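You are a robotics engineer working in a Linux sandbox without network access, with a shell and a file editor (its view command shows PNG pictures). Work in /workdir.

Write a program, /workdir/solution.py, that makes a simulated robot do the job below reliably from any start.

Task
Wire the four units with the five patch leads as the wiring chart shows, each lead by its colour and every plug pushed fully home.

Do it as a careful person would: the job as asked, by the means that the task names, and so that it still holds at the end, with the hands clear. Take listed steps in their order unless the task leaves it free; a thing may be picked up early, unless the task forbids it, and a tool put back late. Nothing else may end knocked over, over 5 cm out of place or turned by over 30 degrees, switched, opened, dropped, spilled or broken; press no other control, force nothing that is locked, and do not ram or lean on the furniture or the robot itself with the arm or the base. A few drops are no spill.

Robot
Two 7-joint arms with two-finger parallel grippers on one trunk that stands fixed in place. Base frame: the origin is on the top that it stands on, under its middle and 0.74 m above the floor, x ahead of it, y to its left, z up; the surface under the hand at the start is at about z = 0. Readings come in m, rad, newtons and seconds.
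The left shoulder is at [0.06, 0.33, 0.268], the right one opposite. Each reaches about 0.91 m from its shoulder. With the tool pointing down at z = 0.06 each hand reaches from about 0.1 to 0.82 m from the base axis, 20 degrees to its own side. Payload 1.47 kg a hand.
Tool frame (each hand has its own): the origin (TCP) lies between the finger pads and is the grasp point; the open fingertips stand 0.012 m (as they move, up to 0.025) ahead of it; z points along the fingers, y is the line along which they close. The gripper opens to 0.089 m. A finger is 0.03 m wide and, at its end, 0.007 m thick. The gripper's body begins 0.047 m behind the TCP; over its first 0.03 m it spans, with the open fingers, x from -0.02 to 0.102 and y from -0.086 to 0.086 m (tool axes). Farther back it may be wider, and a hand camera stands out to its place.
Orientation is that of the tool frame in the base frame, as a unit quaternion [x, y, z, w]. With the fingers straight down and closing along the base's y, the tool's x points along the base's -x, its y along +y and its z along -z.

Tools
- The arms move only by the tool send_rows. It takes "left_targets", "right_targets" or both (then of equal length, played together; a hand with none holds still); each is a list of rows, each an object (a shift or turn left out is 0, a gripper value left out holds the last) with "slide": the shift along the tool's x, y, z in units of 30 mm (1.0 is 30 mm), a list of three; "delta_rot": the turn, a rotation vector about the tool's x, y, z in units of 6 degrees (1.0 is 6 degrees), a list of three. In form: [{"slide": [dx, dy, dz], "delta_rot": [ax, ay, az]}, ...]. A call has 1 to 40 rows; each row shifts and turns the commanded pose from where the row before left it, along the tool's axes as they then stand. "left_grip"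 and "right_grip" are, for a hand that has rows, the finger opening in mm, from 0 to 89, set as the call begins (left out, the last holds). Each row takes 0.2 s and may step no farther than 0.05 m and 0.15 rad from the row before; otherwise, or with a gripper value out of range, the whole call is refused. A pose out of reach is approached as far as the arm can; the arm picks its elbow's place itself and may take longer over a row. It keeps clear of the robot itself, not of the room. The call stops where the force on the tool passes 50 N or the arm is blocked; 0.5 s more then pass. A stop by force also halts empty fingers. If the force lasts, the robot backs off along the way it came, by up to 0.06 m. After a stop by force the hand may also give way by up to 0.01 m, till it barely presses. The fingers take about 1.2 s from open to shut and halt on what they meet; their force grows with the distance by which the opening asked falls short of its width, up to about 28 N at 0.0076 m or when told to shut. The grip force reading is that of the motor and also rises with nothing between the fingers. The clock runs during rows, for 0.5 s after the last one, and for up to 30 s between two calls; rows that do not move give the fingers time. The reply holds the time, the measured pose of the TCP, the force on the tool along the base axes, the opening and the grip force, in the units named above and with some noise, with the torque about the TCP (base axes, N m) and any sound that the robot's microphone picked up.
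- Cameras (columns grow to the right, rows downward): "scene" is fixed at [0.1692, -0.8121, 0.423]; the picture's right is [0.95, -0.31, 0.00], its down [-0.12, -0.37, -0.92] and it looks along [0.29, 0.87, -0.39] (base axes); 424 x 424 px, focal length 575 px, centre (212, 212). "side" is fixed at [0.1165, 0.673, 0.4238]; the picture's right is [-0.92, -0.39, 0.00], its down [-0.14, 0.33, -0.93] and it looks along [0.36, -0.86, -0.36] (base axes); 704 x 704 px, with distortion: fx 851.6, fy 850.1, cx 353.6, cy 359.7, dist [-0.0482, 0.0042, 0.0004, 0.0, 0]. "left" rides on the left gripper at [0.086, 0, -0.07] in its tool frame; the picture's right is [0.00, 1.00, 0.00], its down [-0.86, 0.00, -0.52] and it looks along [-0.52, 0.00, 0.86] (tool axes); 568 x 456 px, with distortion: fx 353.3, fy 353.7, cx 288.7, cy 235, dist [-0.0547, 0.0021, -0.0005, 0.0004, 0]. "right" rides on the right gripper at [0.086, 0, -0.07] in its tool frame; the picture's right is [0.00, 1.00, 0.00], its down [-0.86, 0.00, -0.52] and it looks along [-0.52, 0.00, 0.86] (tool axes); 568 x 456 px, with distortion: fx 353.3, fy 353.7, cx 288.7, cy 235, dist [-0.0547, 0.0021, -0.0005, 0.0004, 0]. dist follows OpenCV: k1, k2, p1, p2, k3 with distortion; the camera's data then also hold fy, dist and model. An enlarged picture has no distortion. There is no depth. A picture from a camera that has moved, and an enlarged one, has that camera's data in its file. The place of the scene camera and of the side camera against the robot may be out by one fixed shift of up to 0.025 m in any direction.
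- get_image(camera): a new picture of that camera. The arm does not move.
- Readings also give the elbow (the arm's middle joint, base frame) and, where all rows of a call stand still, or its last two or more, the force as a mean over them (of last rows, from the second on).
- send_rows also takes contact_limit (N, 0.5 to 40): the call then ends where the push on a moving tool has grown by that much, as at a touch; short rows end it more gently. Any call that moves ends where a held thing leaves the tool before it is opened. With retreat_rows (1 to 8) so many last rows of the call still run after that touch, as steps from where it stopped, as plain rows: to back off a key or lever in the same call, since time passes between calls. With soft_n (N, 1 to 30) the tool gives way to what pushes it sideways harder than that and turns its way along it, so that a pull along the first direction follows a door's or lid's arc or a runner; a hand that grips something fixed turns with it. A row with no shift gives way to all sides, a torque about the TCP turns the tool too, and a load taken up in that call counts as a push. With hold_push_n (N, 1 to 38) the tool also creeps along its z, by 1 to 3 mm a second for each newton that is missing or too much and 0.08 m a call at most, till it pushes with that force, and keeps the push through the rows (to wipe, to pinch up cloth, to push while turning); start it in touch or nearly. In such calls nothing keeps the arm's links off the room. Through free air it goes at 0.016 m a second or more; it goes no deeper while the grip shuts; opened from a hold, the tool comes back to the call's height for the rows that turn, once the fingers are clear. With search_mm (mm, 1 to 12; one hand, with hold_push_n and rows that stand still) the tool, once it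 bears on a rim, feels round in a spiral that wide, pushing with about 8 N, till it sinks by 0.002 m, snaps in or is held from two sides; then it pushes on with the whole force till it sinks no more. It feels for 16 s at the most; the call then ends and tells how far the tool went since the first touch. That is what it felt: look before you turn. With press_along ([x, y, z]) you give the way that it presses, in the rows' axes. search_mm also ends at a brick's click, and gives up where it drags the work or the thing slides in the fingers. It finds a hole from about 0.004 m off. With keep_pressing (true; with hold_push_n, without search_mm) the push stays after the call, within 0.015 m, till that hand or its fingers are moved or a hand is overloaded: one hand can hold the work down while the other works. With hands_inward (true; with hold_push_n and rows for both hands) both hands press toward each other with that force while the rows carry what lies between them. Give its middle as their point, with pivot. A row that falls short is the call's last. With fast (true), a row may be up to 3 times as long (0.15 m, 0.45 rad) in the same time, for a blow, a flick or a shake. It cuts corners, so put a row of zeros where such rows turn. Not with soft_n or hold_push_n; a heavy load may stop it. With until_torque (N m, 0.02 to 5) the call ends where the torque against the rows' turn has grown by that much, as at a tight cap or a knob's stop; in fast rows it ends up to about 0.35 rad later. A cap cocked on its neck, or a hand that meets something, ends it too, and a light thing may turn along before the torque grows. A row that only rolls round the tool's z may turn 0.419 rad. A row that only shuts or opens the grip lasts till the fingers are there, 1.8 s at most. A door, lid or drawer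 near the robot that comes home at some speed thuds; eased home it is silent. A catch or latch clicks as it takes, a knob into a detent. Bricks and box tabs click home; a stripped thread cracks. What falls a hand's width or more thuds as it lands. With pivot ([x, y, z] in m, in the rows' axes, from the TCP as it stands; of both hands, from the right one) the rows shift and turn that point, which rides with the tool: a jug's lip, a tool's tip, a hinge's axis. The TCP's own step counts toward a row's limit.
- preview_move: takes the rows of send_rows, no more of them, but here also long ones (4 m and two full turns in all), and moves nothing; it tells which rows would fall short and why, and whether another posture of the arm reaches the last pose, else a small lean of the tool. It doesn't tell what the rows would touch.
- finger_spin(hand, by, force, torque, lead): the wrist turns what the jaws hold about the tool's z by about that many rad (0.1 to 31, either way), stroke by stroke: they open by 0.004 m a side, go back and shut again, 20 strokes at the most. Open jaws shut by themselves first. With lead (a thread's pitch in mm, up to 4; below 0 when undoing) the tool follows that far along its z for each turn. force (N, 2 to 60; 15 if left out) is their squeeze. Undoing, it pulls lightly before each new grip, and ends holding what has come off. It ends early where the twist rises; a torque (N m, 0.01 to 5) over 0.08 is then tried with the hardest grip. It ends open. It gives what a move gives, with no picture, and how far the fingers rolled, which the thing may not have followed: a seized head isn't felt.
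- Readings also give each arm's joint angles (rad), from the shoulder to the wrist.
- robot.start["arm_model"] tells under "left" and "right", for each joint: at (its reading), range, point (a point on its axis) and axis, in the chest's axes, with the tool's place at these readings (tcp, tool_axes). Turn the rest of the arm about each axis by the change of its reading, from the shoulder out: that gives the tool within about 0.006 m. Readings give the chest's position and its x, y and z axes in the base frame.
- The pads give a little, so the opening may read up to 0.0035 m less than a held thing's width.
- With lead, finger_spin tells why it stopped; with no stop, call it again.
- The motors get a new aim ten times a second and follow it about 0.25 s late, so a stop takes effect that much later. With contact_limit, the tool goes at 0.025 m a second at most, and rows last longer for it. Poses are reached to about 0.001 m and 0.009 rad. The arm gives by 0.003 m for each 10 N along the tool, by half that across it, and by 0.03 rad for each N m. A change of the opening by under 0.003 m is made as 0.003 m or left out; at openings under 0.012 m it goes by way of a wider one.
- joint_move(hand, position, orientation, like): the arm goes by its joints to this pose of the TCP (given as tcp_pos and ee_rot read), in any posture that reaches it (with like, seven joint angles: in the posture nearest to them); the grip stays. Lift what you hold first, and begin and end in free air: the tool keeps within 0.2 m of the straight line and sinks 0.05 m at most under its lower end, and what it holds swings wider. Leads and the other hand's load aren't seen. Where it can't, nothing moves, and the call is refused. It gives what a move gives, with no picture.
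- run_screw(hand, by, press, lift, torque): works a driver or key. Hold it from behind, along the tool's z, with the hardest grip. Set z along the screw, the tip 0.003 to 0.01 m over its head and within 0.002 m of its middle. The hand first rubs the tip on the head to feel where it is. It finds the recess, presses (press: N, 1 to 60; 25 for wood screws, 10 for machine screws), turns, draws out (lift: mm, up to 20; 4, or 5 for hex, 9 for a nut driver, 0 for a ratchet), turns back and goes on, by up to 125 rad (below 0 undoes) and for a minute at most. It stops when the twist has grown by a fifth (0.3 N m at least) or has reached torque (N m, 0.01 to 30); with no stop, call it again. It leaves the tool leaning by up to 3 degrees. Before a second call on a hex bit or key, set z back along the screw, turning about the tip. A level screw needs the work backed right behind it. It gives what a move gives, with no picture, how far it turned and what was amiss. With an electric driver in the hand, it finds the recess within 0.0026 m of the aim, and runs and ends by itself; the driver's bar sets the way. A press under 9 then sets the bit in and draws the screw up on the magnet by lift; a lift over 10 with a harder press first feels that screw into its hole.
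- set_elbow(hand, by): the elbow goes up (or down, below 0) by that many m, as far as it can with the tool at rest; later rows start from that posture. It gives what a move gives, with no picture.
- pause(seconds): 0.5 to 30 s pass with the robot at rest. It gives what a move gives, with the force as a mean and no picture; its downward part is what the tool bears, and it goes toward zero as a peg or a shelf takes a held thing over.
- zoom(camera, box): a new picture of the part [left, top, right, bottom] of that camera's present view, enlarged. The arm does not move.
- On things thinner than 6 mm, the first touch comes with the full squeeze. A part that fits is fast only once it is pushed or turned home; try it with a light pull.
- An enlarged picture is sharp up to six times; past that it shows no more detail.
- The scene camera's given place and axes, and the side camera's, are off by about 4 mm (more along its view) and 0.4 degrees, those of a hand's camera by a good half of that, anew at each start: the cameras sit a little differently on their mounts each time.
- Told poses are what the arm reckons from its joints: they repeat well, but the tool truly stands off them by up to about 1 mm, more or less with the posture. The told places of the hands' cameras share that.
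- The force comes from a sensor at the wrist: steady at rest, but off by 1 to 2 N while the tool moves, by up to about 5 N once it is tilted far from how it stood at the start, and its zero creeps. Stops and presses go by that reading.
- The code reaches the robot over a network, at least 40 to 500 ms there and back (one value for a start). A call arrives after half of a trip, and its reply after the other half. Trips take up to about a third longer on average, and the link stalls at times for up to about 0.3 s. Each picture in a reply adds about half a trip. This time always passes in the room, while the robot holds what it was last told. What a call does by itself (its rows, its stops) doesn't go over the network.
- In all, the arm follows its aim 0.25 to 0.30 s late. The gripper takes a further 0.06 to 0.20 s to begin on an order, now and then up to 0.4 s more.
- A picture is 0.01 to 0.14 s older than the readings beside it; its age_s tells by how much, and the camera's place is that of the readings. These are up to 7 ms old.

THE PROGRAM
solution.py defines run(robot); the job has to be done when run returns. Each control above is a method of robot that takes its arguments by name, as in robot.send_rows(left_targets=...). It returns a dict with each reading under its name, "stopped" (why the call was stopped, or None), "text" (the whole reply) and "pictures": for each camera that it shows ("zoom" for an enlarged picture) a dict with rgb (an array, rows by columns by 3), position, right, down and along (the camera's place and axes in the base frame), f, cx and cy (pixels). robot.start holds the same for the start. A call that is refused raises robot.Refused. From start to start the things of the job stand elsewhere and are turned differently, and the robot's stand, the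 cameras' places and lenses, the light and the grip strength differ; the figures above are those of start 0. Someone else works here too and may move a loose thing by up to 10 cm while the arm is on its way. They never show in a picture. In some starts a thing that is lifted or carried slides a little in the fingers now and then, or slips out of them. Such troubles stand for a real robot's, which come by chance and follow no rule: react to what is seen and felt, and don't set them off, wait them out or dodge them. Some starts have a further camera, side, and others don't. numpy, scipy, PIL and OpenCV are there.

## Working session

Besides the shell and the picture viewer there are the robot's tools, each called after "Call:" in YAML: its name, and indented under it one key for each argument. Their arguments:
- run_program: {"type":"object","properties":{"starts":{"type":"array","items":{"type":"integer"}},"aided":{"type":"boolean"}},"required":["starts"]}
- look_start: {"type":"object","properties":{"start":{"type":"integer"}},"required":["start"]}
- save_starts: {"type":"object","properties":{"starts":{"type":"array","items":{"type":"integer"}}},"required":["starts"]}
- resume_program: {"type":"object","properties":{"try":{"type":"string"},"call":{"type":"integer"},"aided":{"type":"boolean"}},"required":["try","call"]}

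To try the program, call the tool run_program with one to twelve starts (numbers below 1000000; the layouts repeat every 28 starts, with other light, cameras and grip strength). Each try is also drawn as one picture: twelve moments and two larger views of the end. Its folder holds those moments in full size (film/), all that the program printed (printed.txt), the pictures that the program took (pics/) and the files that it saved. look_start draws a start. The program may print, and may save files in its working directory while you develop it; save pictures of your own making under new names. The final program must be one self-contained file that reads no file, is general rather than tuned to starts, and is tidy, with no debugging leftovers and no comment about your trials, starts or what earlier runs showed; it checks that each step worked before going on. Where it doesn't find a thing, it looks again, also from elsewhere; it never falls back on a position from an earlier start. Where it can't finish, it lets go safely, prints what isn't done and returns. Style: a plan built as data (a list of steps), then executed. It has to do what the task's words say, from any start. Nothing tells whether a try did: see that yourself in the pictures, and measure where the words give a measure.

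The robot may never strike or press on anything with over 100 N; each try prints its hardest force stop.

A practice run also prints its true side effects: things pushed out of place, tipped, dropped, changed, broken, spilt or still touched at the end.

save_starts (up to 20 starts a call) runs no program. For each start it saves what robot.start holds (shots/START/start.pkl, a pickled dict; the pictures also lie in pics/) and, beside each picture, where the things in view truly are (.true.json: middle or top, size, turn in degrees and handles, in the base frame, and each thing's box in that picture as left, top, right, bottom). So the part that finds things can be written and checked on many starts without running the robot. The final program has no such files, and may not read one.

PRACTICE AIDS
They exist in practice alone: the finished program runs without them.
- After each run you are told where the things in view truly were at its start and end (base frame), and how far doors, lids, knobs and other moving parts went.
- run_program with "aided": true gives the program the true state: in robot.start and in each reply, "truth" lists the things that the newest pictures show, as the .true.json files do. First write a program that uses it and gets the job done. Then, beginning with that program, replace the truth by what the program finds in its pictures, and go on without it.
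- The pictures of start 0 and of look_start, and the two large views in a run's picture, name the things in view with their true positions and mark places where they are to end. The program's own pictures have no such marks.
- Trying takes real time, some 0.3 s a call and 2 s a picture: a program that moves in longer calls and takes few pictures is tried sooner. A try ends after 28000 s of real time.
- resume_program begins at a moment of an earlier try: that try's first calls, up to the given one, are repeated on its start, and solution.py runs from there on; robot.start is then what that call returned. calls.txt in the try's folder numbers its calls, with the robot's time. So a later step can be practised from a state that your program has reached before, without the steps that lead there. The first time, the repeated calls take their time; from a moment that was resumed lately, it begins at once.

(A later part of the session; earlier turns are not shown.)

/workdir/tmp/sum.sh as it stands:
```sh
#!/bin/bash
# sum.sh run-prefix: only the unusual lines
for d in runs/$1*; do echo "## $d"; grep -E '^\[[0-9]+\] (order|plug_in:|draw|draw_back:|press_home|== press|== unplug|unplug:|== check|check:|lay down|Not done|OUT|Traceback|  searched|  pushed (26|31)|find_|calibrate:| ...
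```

```bash
cd /workdir && ls runs | tail -30 && tmp/sum.sh 018 | cut -c1-220 | head -200
```

```text
007_start0
008_start0
009_start0
010_start0
011_start0
012_start1
012_start12
012_start17
012_start3
013_start1
014_start1
014_start12
014_start17
014_start3
015_start14
015_start2
015_start23
015_start26
016_start26
017_start26
018_start10
018_start13
018_start15
018_start22
018_start24
018_start25
018_start26
018_start27
018_start6
018_start7
## runs/018_start10
[39] order orange green blue red yellow oy=2.5 gr=0.7 gy=0.6 br=0.4 ry=1.5 over ['ry', 'or', 'oy', 'yr', 'yo', 'gb']
[196] plug_in: the fingers shut to 3.2 mm at the red plug
[207] plug_in: the lead caught on something
[233] plug_in: the lead caught on something
[252] draw red [221. -26.   2.] [247. -38.   2.] [-110.   -0.    0.] right
[255] draw_back: the fingers meet something in the bend of the red cord
[324] plug_in: the lead caught on something
[351]   pushed 26 left -0.0 [-0.3 -0.8 -4.5] None stopped in row 12 
[352]   pushed 31 left -5.4 [-22.4   4.1  -0.8] snap 
[361] == check  1 707.8
[385] real 819 cpu 33 pictures 111
0.35 -0.44 0.12 0.25 -0.18 -0.56 -0.3 -0.12 -0.21 -0.7 
## runs/018_start13
[39] order red orange green blue yellow rb=1.1 oy=0.7 over ['ro', 'rg']
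[46] draw blue [ 241. -365.    2.] [ 263. -365.    2.] [-110.  215.    0.] None
[46] draw_back: the bend of the blue cord is out of reach
[145] draw green [ 109. -137.    2.] [ 131. -137.    2.] [-11. 109.   0.] left
[188] plug_in: the left hand did not get to [ 0.26 -0.15  0.08]: it fell short
[195] plug_in: the left hand did not get to [ 0.26 -0.15  0.08]: it fell short
[202] plug_in: the left hand did not get to [ 0.26 -0.15  0.08]: it fell short
[211] draw green [235.  18.   2.] [257.  18.   2.] [-110.   -0.    0.] right
[254] draw blue [ 241. -365.    2.] [ 263. -365.    2.] [-110.  215.    0.] None
[254] draw_back: the bend of the blue cord is out of reach
[262] draw blue [ 241. -365.    2.] [ 263. -365.    2.] [-110.  215.    0.] None
[262] draw_back: the bend of the blue cord is out of reach
[268] == unplug  1 490.7
[274] lay down at [ 327. -254.    7.] 0.016
[332] plug_in: the lead caught on something
[356] draw yellow [124. 187.   2.] [146. 187.   2.] [ -26. -107.    0.] right
[380] lay down at [229. -50.   7.] 0.000
[427] == check  1 811.6
[456] == press_home  1 838.7
[461]   pushed 26 left -0.9 [-0.4 -0.5  0.2] None stopped in row 10 
[462]   pushed 31 left -1.5 [-0.5 -0.1  0.3] None stopped in row 12 
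[485]   pushed 26 left -2.2 [-25.6  -3.7  13. ] snap 
[547] == press_home  1 987.3
[551] press_home: the fingers shut to 14.7 mm at the orange plug
[552] == press_home  2 997.8
[557]   pushed 26 left -1.0 [-1.4  0.7  0. ] None stopped in row 9 (
[558]   pushed 31 left -1.2 [-1.9  1.1 -0.1] None stopped in row 11 
[565] == check  2 1018.8
[587] real 1014 cpu 38 pictures 165
-1.25 0.17 -0.11 -0.23 0.14 0.2 None None -3.5 0.31 -0.05 0.2 0.42 -0.07 0.11 -0.26 -0.14 0.29 -0.22 0.08 
## runs/018_start15
[39] order orange blue red green yellow og=1.5 oy=0.5 bg=0.4 over ['or', 'go']
[45] draw yellow [231. 270.   2.] [253. 270.   2.] [-110. -120.    0.] None
[45] draw_back: the bend of the yellow cord is out of reach
[188]   searched 11.2 [-2.8  0.5  0.6] [-1.2 -0.1  0.1] stopped in row 3 (left hand): it sank and bears again, or is held from two sides; the commande
[207] plug_in: the left hand did not get to [ 0.27 -0.12  0.08]: it fell short
[214] plug_in: the left hand did not get to [ 0.27 -0.12  0.08]: it fell short
[221] plug_in: the left hand did not get to [ 0.27 -0.12  0.08]: it fell short
[229] draw green [257. -53.   2.] [279. -53.   2.] [-110.    0.    0.] right
[275] lay down at [230. -50.   7.] 0.000
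[296] lay down at [338.  11.   7.] 0.005
[299] plug_in: the yellow plug has shifted too far in the fingers
[347] draw yellow [345. -28.   2.] [367. -24.   2.] [-110.   -0.    0.] left
[374] draw yellow [292. -46.   2.] [314. -46.   2.] [-110.   -0.    0.] right
[396] plug_in: the right hand did not get to [0.3  0.03 0.08]: it fell short
[403] plug_in: the right hand did not get to [0.3  0.03 0.08]: it fell short
[411] plug_in: the right hand did not get to [0.3  0.03 0.08]: it fell short
[418] draw yellow [247. -92.   2.] [281. -88.   2.] [-110.    0.    0.] right
[434] plug_in: the right hand did not get to [ 0.34 -0.    0.08]: it fell short
[441] plug_in: the right hand did not get to [ 0.34 -0.    0.08]: it fell short
[449] plug_in: the right hand did not get to [ 0.34 -0.    0.08]: it fell short
[457] draw yellow [ 235. -115.    2.] [ 257. -115.    2.] [-110.    0.    0.] right
[463] == check  1 963.4
[512] == check  2 1048.3
[534] real 1008 cpu 36 pictures 158
None 0.81 0.27 0.33 -0.84 -0.43 -0.14 0.07 -0.34 0.16 0.04 -0.31 0.36 -0.22 0.44 -0.11 0.05 -0.81 -0.57 0.06 
## runs/018_start22
[39] order red green blue yellow orange rg=1.1 rb=0.7 go=0.6 yo=0.8 over ['rg', 'gb']
[179] draw orange [217.  45.   2.] [239.  45.   2.] [-110.    0.    0.] left
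[197] lay down at [229. -51.   7.] 0.000
[259]   searched 11.0 [-3.   0.2  0.9] [-1.1  0.6  0.1] stopped in row 3 (left hand): it sank and bears again, or is held from two sides; the commande
[284]   pushed 26 left -1.5 [-0.4  0.3 -0.1] snap stopped in row 12 
[292] == check  1 664.6
[316] real 763 cpu 23 pictures 83
0.26 -0.07 0.17 0.42 0.38 0.36 0.57 0.03 -0.31 -0.48 
## runs/018_start24
[39] order orange green blue red yellow oy=1.0 gr=0.8 over []
[45] draw yellow [208. 149.   2.] [230. 149.   2.] [-110.   -7.    0.] right
[236] plug_in: the lead caught on something
[263] lay down at [231. -49.   7.] 0.000
[316] == check  1 641.6
[380] plug_in: the lead caught on something
[424] plug_in: the lead caught on something
[459] draw orange [282.  54.   2.] [304.  54.   2.] [-110.    0.    0.] left
[504] plug_in: the lead caught on something
[539] draw orange [258.  67.   2.] [284.  67.   2.] [-110.    0.    0.] left
[584] plug_in: the lead caught on something
[619] draw orange [257.  68.   2.] [283.  68.   2.] [-110.    0.    0.] left
[621] OUT OF TIME
[621] real 1049 cpu 36 pictures 207
0.17 -0.01 0.15 0.17 0.19 -0.07 None -2.33 0.27 0.02 
## runs/018_start25
[39] order orange green blue red yellow gr=0.8 br=0.3 over []
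[121]   searched 9.6 [-4.4  0.1  1.4] [-1.1 -0.3  0.4] stopped in row 3 (right hand): it sank and bears again, or is held from two sides; the commande
[123]   pushed 26 left -2.2 [ 0.2 -0.1 -2.7] snap stopped in row 14 
[224] plug_in: the fingers meet something at the yellow plug
[238] lay down at [ 230. -100.    7.] 0.000
[305] == check  1 621.7
[327] real 678 cpu 23 pictures 89
0.01 0.42 0.2 -0.31 -0.08 -0.14 -0.27 -0.28 -0.3 0.05 
## runs/018_start26
[39] order blue red orange green yellow bg=0.8 rg=0.9 oy=2.0 over ['ro', 'rg']
[132] draw yellow [245. 151.   2.] [267. 151.   2.] [-110.   -1.    0.] right
[218] draw green [308. -81.   2.] [334. -93.   2.] [-110.    0.    0.] right
[221] draw_back: the fingers meet something in the bend of the green cord
[230] draw green [308. -82.   2.] [334. -94.   2.] [-110.    0.    0.] right
[233] draw_back: the fingers meet something in the bend of the green cord
[240] == unplug  1 466.8
[246] lay down at [ 347. -210.    7.] 0.016
[260] lay down at [ 349. -183.    7.] 0.018
[272] plug_in: the lead caught on something
[315] draw blue [ 277. -125.    2.] [ 299. -125.    2.] [-110.   -0.    0.] right
[331] plug_in: the lead caught on something
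[358] lay down at [189. -40.   7.] 0.021
[406] == check  1 837.8
[449]   searched 8.4 [-5.6  0.1 -0.3] [-1.4 -1.4  0.8] stopped in row 3 (right hand): it sank and bears again, or is held from two sides; the commande
[451]   pushed 26 left 3.3 [-3.3 -1.3  1. ] None stopped in row 10 
[452]   pushed 31 left 1.0 [-2.3 -1.8  0.8] None stopped in row 12 
[458] plug_in: the right hand did not get to [ 0.48 -0.24  0.12]: stopped in row 7 (right hand): the arm was blocked; the commanded pose is now the me
[511] == press_home  1 1022.7
[523] == check  2 1041.7
[544] == press_home  1 1065.9
[546] press_home: the fingers meet something at the blue plug
[547] == press_home  2 1073.8
[549] press_home: the fingers meet something at the blue plug
[550] == press_home  3 1081.0
[552] press_home: the fingers meet something at the blue plug
[553] == press_home  1 1088.4
[558]   pushed 26 left -0.9 [-0.6 -0.8  0.3] None stopped in row 9 (
[560] OUT OF TIME
[560] real 1168 cpu 36 pictures 158
-0.44 -0.1 0.12 -0.33 None -0.17 None -1.6 -0.04 0.02 -0.36 -0.44 0.11 0.09 -0.4 -0.17 -0.36 -0.65 -inf -2.19 
## runs/018_start27
[39] order orange green blue red yellow gr=0.6 br=0.4 over []
[225] lay down at [231. -50.   7.] 0.000
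[289] == check  1 634.0
[311] real 660 cpu 22 pictures 88
0.1 -0.04 -0.17 -0.03 0.1 0.16 -0.45 -0.22 -0.11 -0.17 
## runs/018_start6
[39] order orange green red blue yellow gr=0.5 rb=0.8 over ['gr']
[136] draw blue [ 194. -349.    2.] [ 216. -349.    2.] [-96. 199.   0.] None
[136] draw_back: the bend of the blue cord is out of reach
[186] lay down at [ 278. -231.    7.] 0.052
[202] lay down at [287. -88.   7.] 0.000
[205] plug_in: the blue plug is not seen in the fingers
[236] draw blue [ 237. -190.    2.] [ 259. -190.    2.] [-110.   40.    0.] left
[236] draw_back: a seated lead lies in the way of the blue one
[244] draw blue [ 236. -190.    2.] [ 258. -190.    2.] [-110.   40.    0.] left
[244] draw_back: a seated lead lies in the way of the blue one
[250] == unplug  1 451.3
[256] lay down at [ 277. -294.    7.] 0.007
[268] plug_in: the fingers meet something at the blue plug
[282] lay down at [ 330. -307.    7.] 0.010
[318] lay down at [180. -50.   7.] 0.000
[381] == check  1 723.9
[430] == check  2 795.2
[452] real 844 cpu 30 pictures 134
-0.43 0.02 -0.05 -0.62 None -0.3 -0.16 0.12 -0.0 0.02 -0.36 -0.14 -0.12 -0.85 0.17 0.04 -0.15 -0.04 0.01 -0.06 
## runs/018_start7
[39] order orange green blue red yellow or=6.0 oy=1.1 gr=1.3 over ['ro', 'or']
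[45] draw yellow [220. 238.   2.] [242. 238.   2.] [-110.  -88.    0.] None
[45] draw_back: the bend of the yellow cord is out of reach
[180] plug_in: the lead caught on something
[207] lay down at [ 241. -203.    7.] 0.005
[272] lay down at [231. -50.   7.] 0.003
[324] == check  1 666.1
[367] plug_in: the lead caught on something
[389] plug_in: the lead caught on something
[413] plug_in: the lead caught on something
[432] draw green [278.  27.   2.] [308.  15.   2.] [-110.   -0.    0.] right
[458] == check  2 915.0
[479] == press_home  1 938.8
[485]   pushed 26 left -0.6 [ 0.8  2.6 -0.3] None stopped in row 9 (
[486]   pushed 31 left -2.4 [-1.2  0.6  0.8] None stopped in row 13 
[494] == check  3 968.5
[516] real 1036 cpu 36 pictures 154
-0.05 -0.16 -0.36 0.1 -0.16 0.09 -0.18 0.06 None -0.23 -0.09 -0.05 -0.53 -0.48 -0.05 -0.04 -0.12 -0.19 0.01 -1.48 -0.15 0.12 -0.77 -0.35 -0.37 -0.25 0.11 -0.0 -0.27 -0.16 
```

```bash
cd /workdir && cat src/40_job.py
```

```text
# ---------------------------------------------------------------- the job

HOVER_HEIGHT = 0.085
CARRY_HEIGHT = 0.11
STAND_OFF = 9 * MM
DRAW_LENGTH = 0.11

# Rounds of looks over the bench: the height, how far before the units, and how far to the left of their middle.
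SURVEYS = ((0.22, (0.10, 0.25), (-0.22, 0.02, 0.26)),
           (0.20, (0.16,), (0.28, 0.10, -0.08, -0.26)),
           (0.14, (0.05, 0.24), (-0.30, -0.15, 0, 0.15, 0.30)))


@dataclass
class Step:
    """The name of one of Job's steps, and the hand, colour or socket that it is for."""
    action: str
    subject: object = None
    allowed: int = 3
    vital: bool = False
    tries: int = 0
    troubles: int = 0
    freeings: int = 0
    failed: Counter = field(default_factory=Counter)


def plug_in_step(colour):
    return Step("plug_in", colour, allowed=10)


def draw_step(colour):
    return Step("draw_back", colour, allowed=1)


class Job:
    """What is known of the bench, and the steps that work on it. A step returns the steps that it needs next.
    seated tells for each filled socket which hand saw its plug at home, and at what depth."""

    def __init__(self, robot):
        self.arms = Arms(robot)
        self.rack = None
        self.wiring = ()
        self.seated = {}
        self.loose = {colour: [] for colour in COLOURS}
        self.views = []

    def sockets(self, colour):
        return [socket for socket, wanted in enumerate(self.wiring) if wanted == colour]

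    def empty(self, colour):
        return [socket for socket in self.sockets(colour) if socket not in self.seated]

    def far_apart(self, colour, other):
        """Whether two leads, once plugged in, would be too short to stay hooked round each other."""
        ours, theirs = (self.rack.sockets[self.sockets(each), 1] for each in (colour, other))
        return max(ours.min() - theirs.max(), theirs.min() - ours.max()) > 0.4 * CORD_LENGTH

    def best_hand(self, *poses):
        """The hand that stands over all these poses most easily, or None; the working hand is favoured."""
        strains = {hand: max(strain(hand, pose.p, pose.yaw) for pose in poses) for hand in SIDE}
        able = [hand for hand in SIDE if strains[hand] <= 1]
        return min(able, key=lambda hand: strains[hand] - 0.12 * (hand == self.arms.hand), default=None)

    def nearest_hand(self, place):
        if abs(place[1]) > 0.12:
            return "left" if place[1] > 0 else "right"
        return self.best_hand(level_pose(place, 0)) or self.arms.hand

    # ------------------------------------------------------------ looking

    def look(self, with_seated=False):
        """A view without the units and, unless asked for, without the seated plugs."""
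        view = self.arms.look()
        view.hide(self.rack.solid())
        for socket in () if with_seated else self.seated:
            for shape in (BODY, BOOT):
                view.hide(self.rack.seat(socket).apply(shape * 1.2))
        return view

    def look_down(self, place, height=0.125, grip=OPENING, with_seated=False):
        """Look down on a place from as near to it as the arm and the chart allow."""
        shoulder = SHOULDER[self.arms.hand] * [1, 1, 0]
        way = np.array([min(place[0] + 0.03, self.rack.sockets[:, 0].min() + 0.02), place[1], 0]) - shoulder
        tcp = shoulder + unit(way) * np.clip(np.linalg.norm(way), REACH[0] + 0.02, REACH[1] - 0.045) + height * UP
        self.arms.fly(tool_pose(tcp, tilt=-15 * DEG), grip=grip)
        return self.look(with_seated)

    def look_closely(self, place):
        """Two views of a place, from its left and from its right."""
        asides = (0.06, -0.06) if self.arms.pose.p[1] > place[1] else (-0.06, 0.06)
        return [self.look_down(place + [0, aside, 0]) for aside in asides]

    def find_seated(self, socket):
        """The plug that sits in this socket, home or not; or None."""
        seat = self.rack.seat(socket)
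        for aside in (0, 0.06, -0.06):
            view = self.look_down(seat.p + [0, aside, 0], with_seated=True)
            fits = [fit_plug([view], self.wiring[socket], seat.nudged([-out, 0, 0, 0, 0, 0]), SEATED)
                    for out in (0, 5 * MM, 10 * MM)]
            plug, agreement = max(fits, key=lambda fit: fit[1] - 20 * apart(fit[0].p, seat.p))
            print('  socket', socket, ((seat.inverse() @ plug).p * 1000).round(1), [round(f[1], 2) for f in fits])  #DBG
            if agreement > 0.45:
                return plug
        return None

    def note_plugs(self, views):
        """Update the loose plugs from these views; those that lie outside them are kept."""
        self.views = views
        for colour, known in self.loose.items():
            if not self.empty(colour):
                known.clear()
                continue
            found = find_plugs(views, colour, self.rack)
            bare = [view.only(colour) for view in views]
            unseen = [plug for plug in known if share(bare, plug.apply(ON_BODY), COLOURS.index(colour), 1) > 0.6
                      and all(apart(plug.p, other.p) > 0.012 for other in found)]
            self.loose[colour] = (found + unseen)[:len(self.empty(colour))]
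        print('loose', ' '.join(c[0] + ''.join(f'({p.p[0] * 1000:.0f} {p.p[1] * 1000:.0f} {p.p[2] * 1000:.0f} {p.yaw / DEG:.0f})' for p in ps) for c, ps in self.loose.items() if ps))  #DBG

    def survey(self, colours, rounds):
        """Look over the whole bench, and again from elsewhere while plugs of these colours are missing."""
        middle = self.rack.sockets.mean(0)
        for height, backs, asides in rounds:
            views = []
            for aside, back in itertools.product(asides, backs):
                place = middle + [-back, aside, 0]
                self.arms.use(self.nearest_hand(place))
                views.append(self.look_down(place, height, 0.089))
            self.note_plugs(views)
            if all(len(self.loose[colour]) == len(self.empty(colour)) for colour in colours):
                return

    def scout(self, colour):
        """Look closely at the plug to move next, and at the other one if that then seems the better.
        Returns the plug and its socket, or None."""
        places, views, searched = [], [], False
        while len(places) < 4:
            if len(self.loose[colour]) < len(self.empty(colour)) and not searched:
                self.survey([colour], SURVEYS[1:])
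                places, views, searched = [], [], True
            if not self.loose[colour]:
                return None
            plug, socket = self.choose(colour)
            if any(apart(plug.p, place) < 0.045 for place in places):
                return plug, socket
            self.arms.use(self.best_hand(plug, self.rack.seat(socket)) or self.nearest_hand(plug.p))
            places.append(plug.p)
            views += self.look_closely(plug.p)
            self.note_plugs(views)
        return None

    # ------------------------------------------------------------ choosing

    def lead_order(self):
        """The order that takes the leads from the top down and lays the fewest cords on loose plugs."""
        def cost(first, later):
            loop = cord_path(*map(self.rack.seat, self.sockets(first)))
            weight = 4 if self.far_apart(first, later) else 1
            total = 1.5 * weight * any(lies_over(view, later, first) for view in self.views)
            for plug in self.loose[later]:
                inside = within(loop, plug.p)
                total += np.exp(-(inside / 0.025) ** 2) * (1 + (self.rack.depth(plug.p) > -0.05))
                total += 0.2 * weight * (inside > 0)
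            return total

        costs = {pair: cost(*pair) for pair in itertools.permutations(COLOURS, 2)}
        order = min(itertools.permutations(COLOURS),
                    key=lambda order: sum(costs[pair] for pair in itertools.combinations(order, 2)))
        print('order', ' '.join(order), ' '.join(f'{a[0]}{b[0]}={costs[a, b]:.1f}' for a, b in itertools.combinations(order, 2) if costs[a, b] > 0.1), 'over', [a[0] + b[0] for a, b in costs if any(lies_over(view, a, b) for view in self.views)])  #DBG
        return order

    def too_far(self, colour, plug, socket):
        """Whether taking this plug to that socket would drag the lead's other plug along."""
        return any(apart(other.p, self.rack.seat(socket).p) > CORD_LENGTH + 0.015
                   for other in self.loose[colour] if other is not plug)

    def choose(self, colour):
        """The plug to move next and its socket. It must not cross the other plug, or the cord would twist."""
        plugs, sockets = sorted(self.loose[colour], key=lambda plug: -plug.p[1]), self.empty(colour)
        if len(plugs) == 1:
            return plugs[0], max(sockets, key=lambda socket: apart(self.rack.sockets[socket], plugs[0].p))
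        margins = (self.rack.sockets[sockets[0], 1] - plugs[1].p[1], plugs[0].p[1] - self.rack.sockets[sockets[1], 1])
        plug, socket, _ = max(zip(plugs, sockets, margins), key=lambda move: (
            move[2] > 0.03 and not self.too_far(colour, *move[:2]), move[2]))
        return plug, socket

    def ensnared(self, colour):
        """Whether a loose plug lies in the loop of a seated lead that it must not be hooked round."""
        return any(enclosed(self.views, plug.p, other) for plug in self.loose[colour] for other in COLOURS
                   if not self.empty(other) and self.far_apart(colour, other))

    def best_grasp(self, colour, plug, failed, limit):
        """The grasp with the least hazard, shunning manners that have failed; None if that is over the limit."""
        plugs = [(name, each) for name, known in self.loose.items() for each in known]
        cords, labels = cords_near(self.views, plug.level(), plugs)
        own = (labels == COLOURS.index(colour)) & (abs(cords[:, 1]) < BODY_HALF[1])
        units = self.rack.solid(200)
        solids = ([each.apply(PLUG_MARKS) for _, each in plugs if apart(each.p, plug.p) > 8 * MM],
                  [self.rack.seat(socket).apply(SEATED_MARKS) for socket in self.seated] + [units[units[:, 2] > 0]])
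        loose, fixed = (plug.level().inverse().apply(np.vstack([np.empty((0, 3)), *points])) for points in solids)
        fixed = fixed[apart(fixed, 0) < 0.1]
        costs = {grasp: hazard(grasp, cords[~own], loose, fixed) + 0.7 * failed[grasp.manner] for grasp in all_grasps()}
        best = min(costs, key=costs.get)
        print('  grasp', [round(x * 1000, 1) for x in (best.setback, best.opening, best.tip)], 'entry', [round(x * 1000) for x in map(float, best.entry)], 'sweep' * best.sweep, f'{costs[best]:.2f} plain {costs[Grasp()]:.2f}')  #DBG
        return best if costs[best] < limit else None

    def beneath(self, plug, sockets):
        """Those of these sockets whose plug, once seated, keeps the fingers from this loose one."""
        return [socket for socket in sockets if apart(self.rack.seat(socket).apply(SEATED_MARKS), plug.p).min() < 0.023]

    def in_the_way(self, colour, plug, socket):
        """The leads that would end up with a plug beneath this lead's, if this plug went to that socket next."""
        return [other for other, known in self.loose.items()
                if any(self.beneath(each, [socket] if other == colour else self.empty(colour))
                       for each in known if each is not plug)]

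    def ways_to_free(self, step, plug=None):
        """What to do before another try at a plug that cannot be taken: draw its lead back or,
        where that has not helped, pull out the seated plug that stands over it."""
        step.failed.clear()
        step.freeings += 1
        if plug and step.freeings > 2 and (over := self.beneath(plug, self.seated)):
            return [Step("unplug", over[0], allowed=2), step]
        return [draw_step(step.subject), step]

    # ------------------------------------------------------------ handling

    def hover(self, colour, plug):
        """Go above a plug and look at it once more. Returns its pose."""
        self.arms.fly(tool_pose(plug.p, plug.yaw).at_height(HOVER_HEIGHT), grip=OPENING)
        view = self.look()
        self.views.append(view)
        again, agreement = fit_plug([view.only(colour)], colour, plug, LYING * [1, 1, 0.1, 0.1, 0.1, 0.5])
        print('take', colour, (plug.p * 1000).round(1), f'{plug.yaw / DEG:.0f} pitch {plug.R[2, 0] / DEG:.0f} again', ((plug.inverse() @ again).p * 1000).round(1), f'{agreement:.2f}')  #DBG
        if apart(again.p, plug.p) > 4 * MM or (agreement < 0.35 and share(
                [view.only(colour)], plug.apply(ON_BODY), COLOURS.index(colour), 1) < 0.8):
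            raise Trouble(f"the {colour} plug is no longer where it was seen")
        if again.p[2] < BODY_HALF[2] + 2 * MM and abs(again.R[2, 0]) < 6 * DEG:
            return level_pose(view.back_project(view.project(again.p), BODY_HALF[2])[0], again.yaw)
        return again

    def take(self, colour, plug, grasp):
        """Close the fingers on a plug's body. Returns the plug's pose in the tool frame."""
        arms = self.arms
        entry, place, down = (tool_at(plug, tips) for tips, _ in grasp.stations)
        gently = dict(stride=5 * MM, rest=1, contact_limit=5)
        stopped = arms.move(entry.at_height(arms.pose.p[2]), entry, place, grip=grasp.stations[0][1], **gently)
        if grasp.sweep and not stopped:
            arms.grip(grasp.opening)
            stopped = arms.move(down, **gently)
        if stopped:
            raise Trouble(f"the fingers meet something at the {colour} plug")
        before = arms.force
        width = arms.grip(0)
        print('  shut', round(arms.width * 1000, 1), (arms.force - before).round(1))  #DBG
        if not (-1.5 * MM < width - 2 * BODY_HALF[1] < 0.35 * MM or abs(width - BODY_DIAGONAL) < 0.7 * MM):
            arms.grip(OPENING)
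            raise Trouble(f"the fingers shut to {width / MM:.1f} mm at the {colour} plug")
        held = arms.pose.inverse() @ plug.at_height(max(plug.p[2], width / 2))
        return Pose(held.p * [1, 0, 1], TOOL_ON_PLUG @ turn("y", arms.pose.tilt - np.arcsin(plug.R[2, 0])))

    def take_seated(self, socket, plug):
        """Close the fingers on a plug in a socket. Returns its pose in the tool frame, and the force in free air."""
        self.arms.use(self.nearest_hand(plug.p))
        self.arms.fly(tool_pose(plug.p, plug.yaw).at_height(SAFE_HEIGHT), grip=OPENING)
        zero = self.arms.force
        held = self.take(self.wiring[socket], plug, Grasp())
        self.ease(zero)
        return held, zero

    def carry(self, *way):
        """Move what is held, gently, and stop if its cord catches."""
        stopped = self.arms.move(*way, stride=0.02, rest=2, contact_limit=5)
        if self.arms.width < 10 * MM:
            raise Trouble("the plug slipped out of the fingers")
        if stopped:
            raise Trouble("the lead caught on something")

    def lift(self):
        """The way up from the table: backward first, out from under things and away from the units."""
< truncated lines 283-292 >
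...ear).at_height(CARRY_HEIGHT))
        view = self.look()
        spots = near * [1, 1, 0] + grid(np.arange(-0.04, 0.031, 0.01), np.arange(-0.03, 0.031, 0.01), [BODY_HALF[2]])
        around = grid(np.linspace(-0.03, 0.03, 25), np.linspace(-0.034, 0.034, 29), [0])
        taken = [label for label in range(PLAIN) if label != COLOURS.index(colour)]
        cost = share([view], spots[:, None] + around, taken, unseen=1) + 0.5 * apart(spots, near)
        cost += [strain(arms.hand, spot) > 1 for spot in spots]
        cost += sum(apart(spots, other.p) < 0.04 for other in self.loose[colour])
        spot = level_pose(spots[cost.argmin()], 0)
        print('lay down at', (spot.p * 1000).round(), f'{cost.min():.3f}')  #DBG
        goal = tool_at(spot, [held.p[0], 0, -BODY_HALF[2]])
        self.carry(goal.at_height(CARRY_HEIGHT - 0.01))
        arms.move(goal, stride=5 * MM, contact_limit=3)
        arms.grip(WIDE)
        self.loose[colour].append(spot)

    def resting_place(self, colour, plug, socket, grasp):
        """Where this plug must be laid down on its way to that socket, or None if it can go straight there."""
        seat = self.rack.seat(socket)
        face = self.rack.sockets[:, 0].mean()
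        if self.too_far(colour, plug, socket):
            other = self.rack.sockets[sum(self.sockets(colour)) - socket, 1]
            return np.array([face - 0.23, other + 0.07 * np.sign(seat.p[1] - other), 0])
        if strain(self.arms.hand, seat.p, seat.yaw) > 1:
            return np.array([face - 0.23, np.clip(seat.p[1], -0.08, 0.08), 0])
        if not grasp.whole:
            return np.array([min(plug.p[0] - 0.05, face - 0.1), plug.p[1], 0])
        return None

    # ------------------------------------------------------------ plugging in

    def before_socket(self, socket, held):
        """Where the tool stands when the plug that it holds points at this socket from a little way off."""
        seat = self.rack.seat(socket)
        tool = tool_pose(seat.p, seat.yaw)
        return tool.shifted(-tool.R @ held.p - (PIN_LENGTH + STAND_OFF) * seat.R[:, 0])

    def withdraw(self, colour, socket, held):
        """Pull the held plug straight back from its socket, and lay it down."""
        arms, inward = self.arms, heading(self.rack.yaw)
        arms.slide(-max(0, (arms.pose.p - self.before_socket(socket, held).p) @ inward + 5 * MM) * inward)
        if arms.width > 2 * MM:
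            self.lay_down(colour, held, self.rack.seat(socket).p - 0.11 * inward)

    def aim(self, colour, socket, held):
        """From one look at the held plug and its socket: the plug's pose in the tool frame, and its seat."""
        view = self.arms.look_between_fingers()
        held = view.tool.inverse() @ measure_held(view, colour, view.tool @ held, self.arms.width > NARROW)
        ring, score = best_ring(view, self.rack.sockets[socket], 5 * MM)
        seat = self.rack.seat(socket)
        print('aim', (held.p * 1000).round(1), 'pitch', round(held.R[2, 0] / DEG, 1), 'ring', ((ring - self.rack.sockets[socket]) * 1000).round(1), round(score, 2))  #DBG
        if score > 0.08:
            seat = seat.shifted(ring - self.rack.sockets[socket])
        return held, seat

    def ease(self, wanted):
        """Give way, or lean, till the force on the hand is about the one wanted."""
        for _ in range(4):
            load = self.arms.force - wanted
            if np.linalg.norm(load) < 3:
                return
            self.arms.slide(load * 0.3 * MM, rest=1)

    def push_home(self, colour, home, zero):
        """Push the held plug, whose pin is in the hole, till it snaps in and its body meets the unit.
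        home is where the tool should then stand, and zero the force that it felt in free air."""
        arms = self.arms
        inward = heading(self.rack.yaw)
        snaps = arms.snaps
        for push in (21, 26, 31):
            gap = (home.p - arms.pose.p) @ inward
            if arms.snaps == snaps and gap > -MM:
                arms.slide((gap + push * 0.6 * MM) * inward, stride=1.5 * MM,
                           contact_limit=max(2.0, push + (arms.force - zero) @ inward))
                print('  pushed', push, 'left', round((home.p - arms.pose.p) @ inward * 1000, 1), (arms.force - zero).round(1), arms.reply.get('heard'), (arms.reply['stopped'] or '')[:18])  #DBG
        for lean in (11, 1):
            self.ease(zero - lean * inward)
            print('  leant', lean, 'left', round((home.p - arms.pose.p) @ inward * 1000, 1), (arms.force - zero).round(1), arms.reply.get('heard'))  #DBG
        if arms.snaps == snaps and (home.p - arms.pose.p) @ inward > 2.5 * MM:
            raise Trouble(f"the {colour} plug does not go home")

    def insert(self, colour, socket, held):
        """Bring the held plug's pin into the socket and push it home."""
        arms = self.arms
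        held, seat = self.aim(colour, socket, held)
        home = seat @ held.inverse()
        fronts = home.apply(grid([-FINGER_HALF], [0], (SHUT_TIP, -5 * MM)))
        if abs(home.tilt) > 12 * DEG or self.rack.depth(fronts).max() > -0.5 * MM:
            raise Trouble(f"the {colour} plug has shifted too far in the fingers")
        inward = seat.R[:, 0]
        self.carry(home.shifted(-(PIN_LENGTH + 4 * MM) * inward))
        zero = arms.force
        arms.move(home.shifted(-(PIN_LENGTH - 5.5 * MM) * inward), stride=1.5 * MM, contact_limit=7)
        depth = PIN_LENGTH - (home.p - arms.pose.p) @ inward
        print('  entered', round(depth * 1000, 1), ((arms.pose.p - home.p) * 1000).round(1), (arms.force - zero).round(1), (arms.reply['stopped'] or '')[:18])  #DBG
        if depth < 3 * MM:
            arms.follow([], rest=3, hold_push_n=12, search_mm=5, press_along=(arms.pose.R.T @ inward).tolist())
            depth = PIN_LENGTH - (home.p - arms.pose.p) @ inward
            print('  searched', round(depth * 1000, 1), ((arms.pose.p - home.p) * 1000).round(1), (arms.force - zero).round(1), arms.reply['stopped'], arms.reply.get('heard'))  #DBG
            self.ease(zero)
        if depth < 3 * MM:
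            raise Trouble(f"the {colour} plug's pin does not find the hole")
        self.push_home(colour, home, zero)

    def leave_seated(self, socket):
        """Let go of a plug that is home, see that it stays, and note how deep it seems from there."""
        self.seated[socket] = self.arms.hand, np.inf
        self.arms.grip(OPENING)
        plug = self.find_seated(socket)
        if plug is None:
            del self.seated[socket]
            raise Trouble(f"the {self.wiring[socket]} plug has not stayed in its socket")
        self.seated[socket] = self.arms.hand, self.rack.depth(plug.p)

    def let_go(self):
        """Set down whatever the working hand still holds, and lift the hand gently."""
        arms = self.arms
        if arms.hand is None:
            return
        if arms.reading("finger_force") > 10 and arms.width > 2 * MM:
            arms.move(arms.pose.at_height(SHUT_TIP + LOW_TIP), stride=5 * MM, contact_limit=3)
            arms.grip(WIDE)
        if arms.pose.p[2] < SAFE_HEIGHT - MM:
            arms.move(arms.pose.at_height(SAFE_HEIGHT), contact_limit=8)

    # ------------------------------------------------------------ the steps

    def calibrate(self, step):
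        self.arms.calibrate(step.subject)

    def find_units(self, step):
        views = []
        for x, shift in ((0.35, 0.0), (0.30, 0.05), (0.38, -0.05)):
            for hand, ys in (("left", (0.19, 0.07)), ("right", (-0.30, -0.19, -0.07))):
                self.arms.use(hand)
                for y in ys:
                    self.arms.fly(tool_pose([x, y + shift, 0.13], tilt=22 * DEG), grip=0.089)
                    views.append(self.arms.look())
            self.rack = find_rack(views, 2 * len(COLOURS)) or find_rack(views[-5:], 2 * len(COLOURS))
            if self.rack:
                print('mounts', {h: ((m - CAMERA_MOUNT) * 1000).round(1) for h, m in self.arms.mounts.items()})  #DBG
                print('rack', (self.rack.sockets[[0, -1], 0] * 1000).round(1), (self.rack.sockets[:, 1] * 1000).round(1))  #DBG
                return
        raise Trouble("the row of sockets is not found")

    def read_chart(self, step):
        middle = self.rack.sockets.mean(0)
        for hand, back, aside, tilt in (("right", 0.08, 0, 50), ("right", 0.13, -0.03, 55), ("left", 0.11, 0.05, 55)):
            self.arms.use(hand)
            self.arms.fly(tool_pose([middle[0] - back, middle[1] + aside, 0.25], tilt=tilt * DEG), grip=0.089)
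            self.wiring = chart_colours(self.arms.look())
            if self.wiring:
                return
        raise Trouble("the chart cannot be read")

    def find_leads(self, step):
        """Find the loose plugs, and plan a step for each."""
        self.survey(COLOURS, SURVEYS)
        return [plug_in_step(colour) for colour in self.lead_order() for _ in self.sockets(colour)]

    def plug_in(self, step):
        """Get one more plug of this colour home, or at least to a better place."""
        colour, arms = step.subject, self.arms
        if not self.empty(colour):
            return []
        move = self.scout(colour)
        if move is None or (step.freeings < 2 and self.ensnared(colour)):
            return self.ways_to_free(step)
        plug, socket = move
        if step.tries == 1 and (others := self.in_the_way(colour, plug, socket)):
            return [*map(draw_step, others), step]
        seat = self.rack.seat(socket)
        hand = self.best_hand(plug, seat) or self.best_hand(plug)
        if hand is None or self.rack.depth(plug.p) > 0.02 or step.troubles >= 3:
            return self.ways_to_free(step, plug)
        arms.use(hand)
        pose = self.hover(colour, plug)
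        grasp = self.best_grasp(colour, pose, step.failed, 1.5 + 0.5 * step.freeings)
        if grasp is None:
            return self.ways_to_free(step, plug)
        step.failed[grasp.manner] += 1
        held = self.take(colour, pose, grasp)
        resting_place = self.resting_place(colour, plug, socket, grasp)
        self.loose[colour].remove(plug)
        if resting_place is not None:
            self.carry(*self.lift())
            self.lay_down(colour, held, resting_place)
            step.failed.clear()
            return [step]
        ready = self.before_socket(socket, held)
        self.carry(*self.lift(), ready.at_height(CARRY_HEIGHT), ready)
        step.failed.clear()
        try:
            self.insert(colour, socket, held)
        except Trouble:
            self.withdraw(colour, socket, held)
            raise
        self.leave_seated(socket)
        return []

    def draw_back(self, step):
        """Hook the shut fingers into the rearmost bend of a lead, and draw the lead out toward the free middle."""
        colour, arms = step.subject, self.arms
        near = np.mean([plug.p for plug in self.loose[colour]] or self.rack.sockets[self.sockets(colour)], axis=0)
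        arms.use(self.nearest_hand(near))
        view = self.look_down(near - [0.17, 0, 0], 0.2, 0.089)
        bend = rearmost_bend(view, colour, near)
        if bend is None:
            raise Trouble(f"the {colour} cord is not seen")
        spots = bend + grid(np.arange(22, 51, 4), np.arange(-12, 13, 4), [0]) * MM
        blade = grid(np.arange(-17, 18, 2), np.arange(-9, 10, 2), [0]) * MM
        spot = spots[np.argmin(share([view], spots[:, None] + blade, range(PLAIN), 1) + 0.3 * apart(spots, bend))]
        back = np.clip(spot[0] - 0.12, 0, DRAW_LENGTH)
        inward = np.sign(self.rack.sockets[self.sockets(colour), 1].mean() - spot[1])
        shift = np.array([-back, inward * max(np.sqrt(DRAW_LENGTH ** 2 - back ** 2), abs(spot[1]) - 0.15), 0])
        hand = self.best_hand(level_pose(spot, 0), level_pose(spot + shift, 0))
        print('draw', colour, (bend * 1000).round(), (spot * 1000).round(), (shift * 1000).round(), hand)  #DBG
        if hand is None:
            raise Trouble(f"the bend of the {colour} cord is out of reach")
        track = spot + np.linspace(0, 0.6, 40)[:, None] * shift
        fixed = [COLOURS.index(self.wiring[socket]) for socket in self.seated if self.wiring[socket] != colour]
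        if share([view], track, fixed) > 0:
            raise Trouble(f"a seated lead lies in the way of the {colour} one")
        arms.use(hand)
        goal = tool_pose(spot)
        arms.fly(goal.at_height(SHUT_TIP + 0.03), grip=0)
        arms.move(goal.at_height(SHUT_TIP + 6 * MM), stride=5 * MM, contact_limit=4)
        arms.move(goal.at_height(SHUT_TIP - 4 * MM), stride=1.5 * MM, contact_limit=3)
        print('  touch', (arms.pose.p * 1000).round(1), arms.force)  #DBG
        if arms.pose.p[2] > SHUT_TIP + 2 * MM:
            raise Trouble(f"the fingers meet something in the bend of the {colour} cord")
        arms.slide(1.2 * MM * UP)
        start = arms.pose
        arms.move(start.shifted(shift), stride=0.01, contact_limit=4)
        print('  drawn', ((arms.pose.p - start.p) * 1000).round(1), arms.force)  #DBG
        drawn = arms.pose.p - start.p
        arms.move(arms.pose.shifted(-8 * MM * unit(shift) + 3 * MM * UP), arms.pose.at_height(0.06), contact_limit=6)
        self.loose[colour] = [plug.shifted(0.8 * drawn) for plug in self.loose[colour]]

    def unplug(self, step):
        """Pull a seated plug out and lay it down; the check will have it plugged in again."""
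        socket = step.subject
        if socket in self.seated:
            held, _ = self.take_seated(socket, self.rack.seat(socket))
            del self.seated[socket]
            self.withdraw(self.wiring[socket], socket, held)

    def press_home(self, step):
        """Push a plug that has crept out of its socket home again."""
        socket, plug = step.subject
        _, zero = self.take_seated(socket, plug)
        try:
            self.push_home(self.wiring[socket], self.arms.pose.shifted(self.rack.seat(socket).p - plug.p), zero)
        finally:
            self.arms.grip(OPENING)
        self.leave_seated(socket)

    def check(self, step):
        """See that each plug is as deep as when it went home; plan what is amiss, and then another check."""
        notes = [(socket, *self.seated.get(socket, (self.nearest_hand(place), np.inf)))
                 for socket, place in enumerate(self.rack.sockets)]
        steps = []
        for socket, hand, depth in sorted(notes, key=lambda note: note[1] != self.arms.hand):
            self.arms.use(hand)
            plug = self.find_seated(socket)
            print('  check', socket, hand, plug and round((self.rack.depth(plug.p) - depth) * 1000, 2))  #DBG
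            if plug is None or self.rack.depth(plug.p) < depth - MM:
                self.seated.pop(socket, None)
                steps.append(Step("press_home", (socket, plug)) if plug else plug_in_step(self.wiring[socket]))
        return steps + [step] if steps and step.tries < step.allowed else []
```

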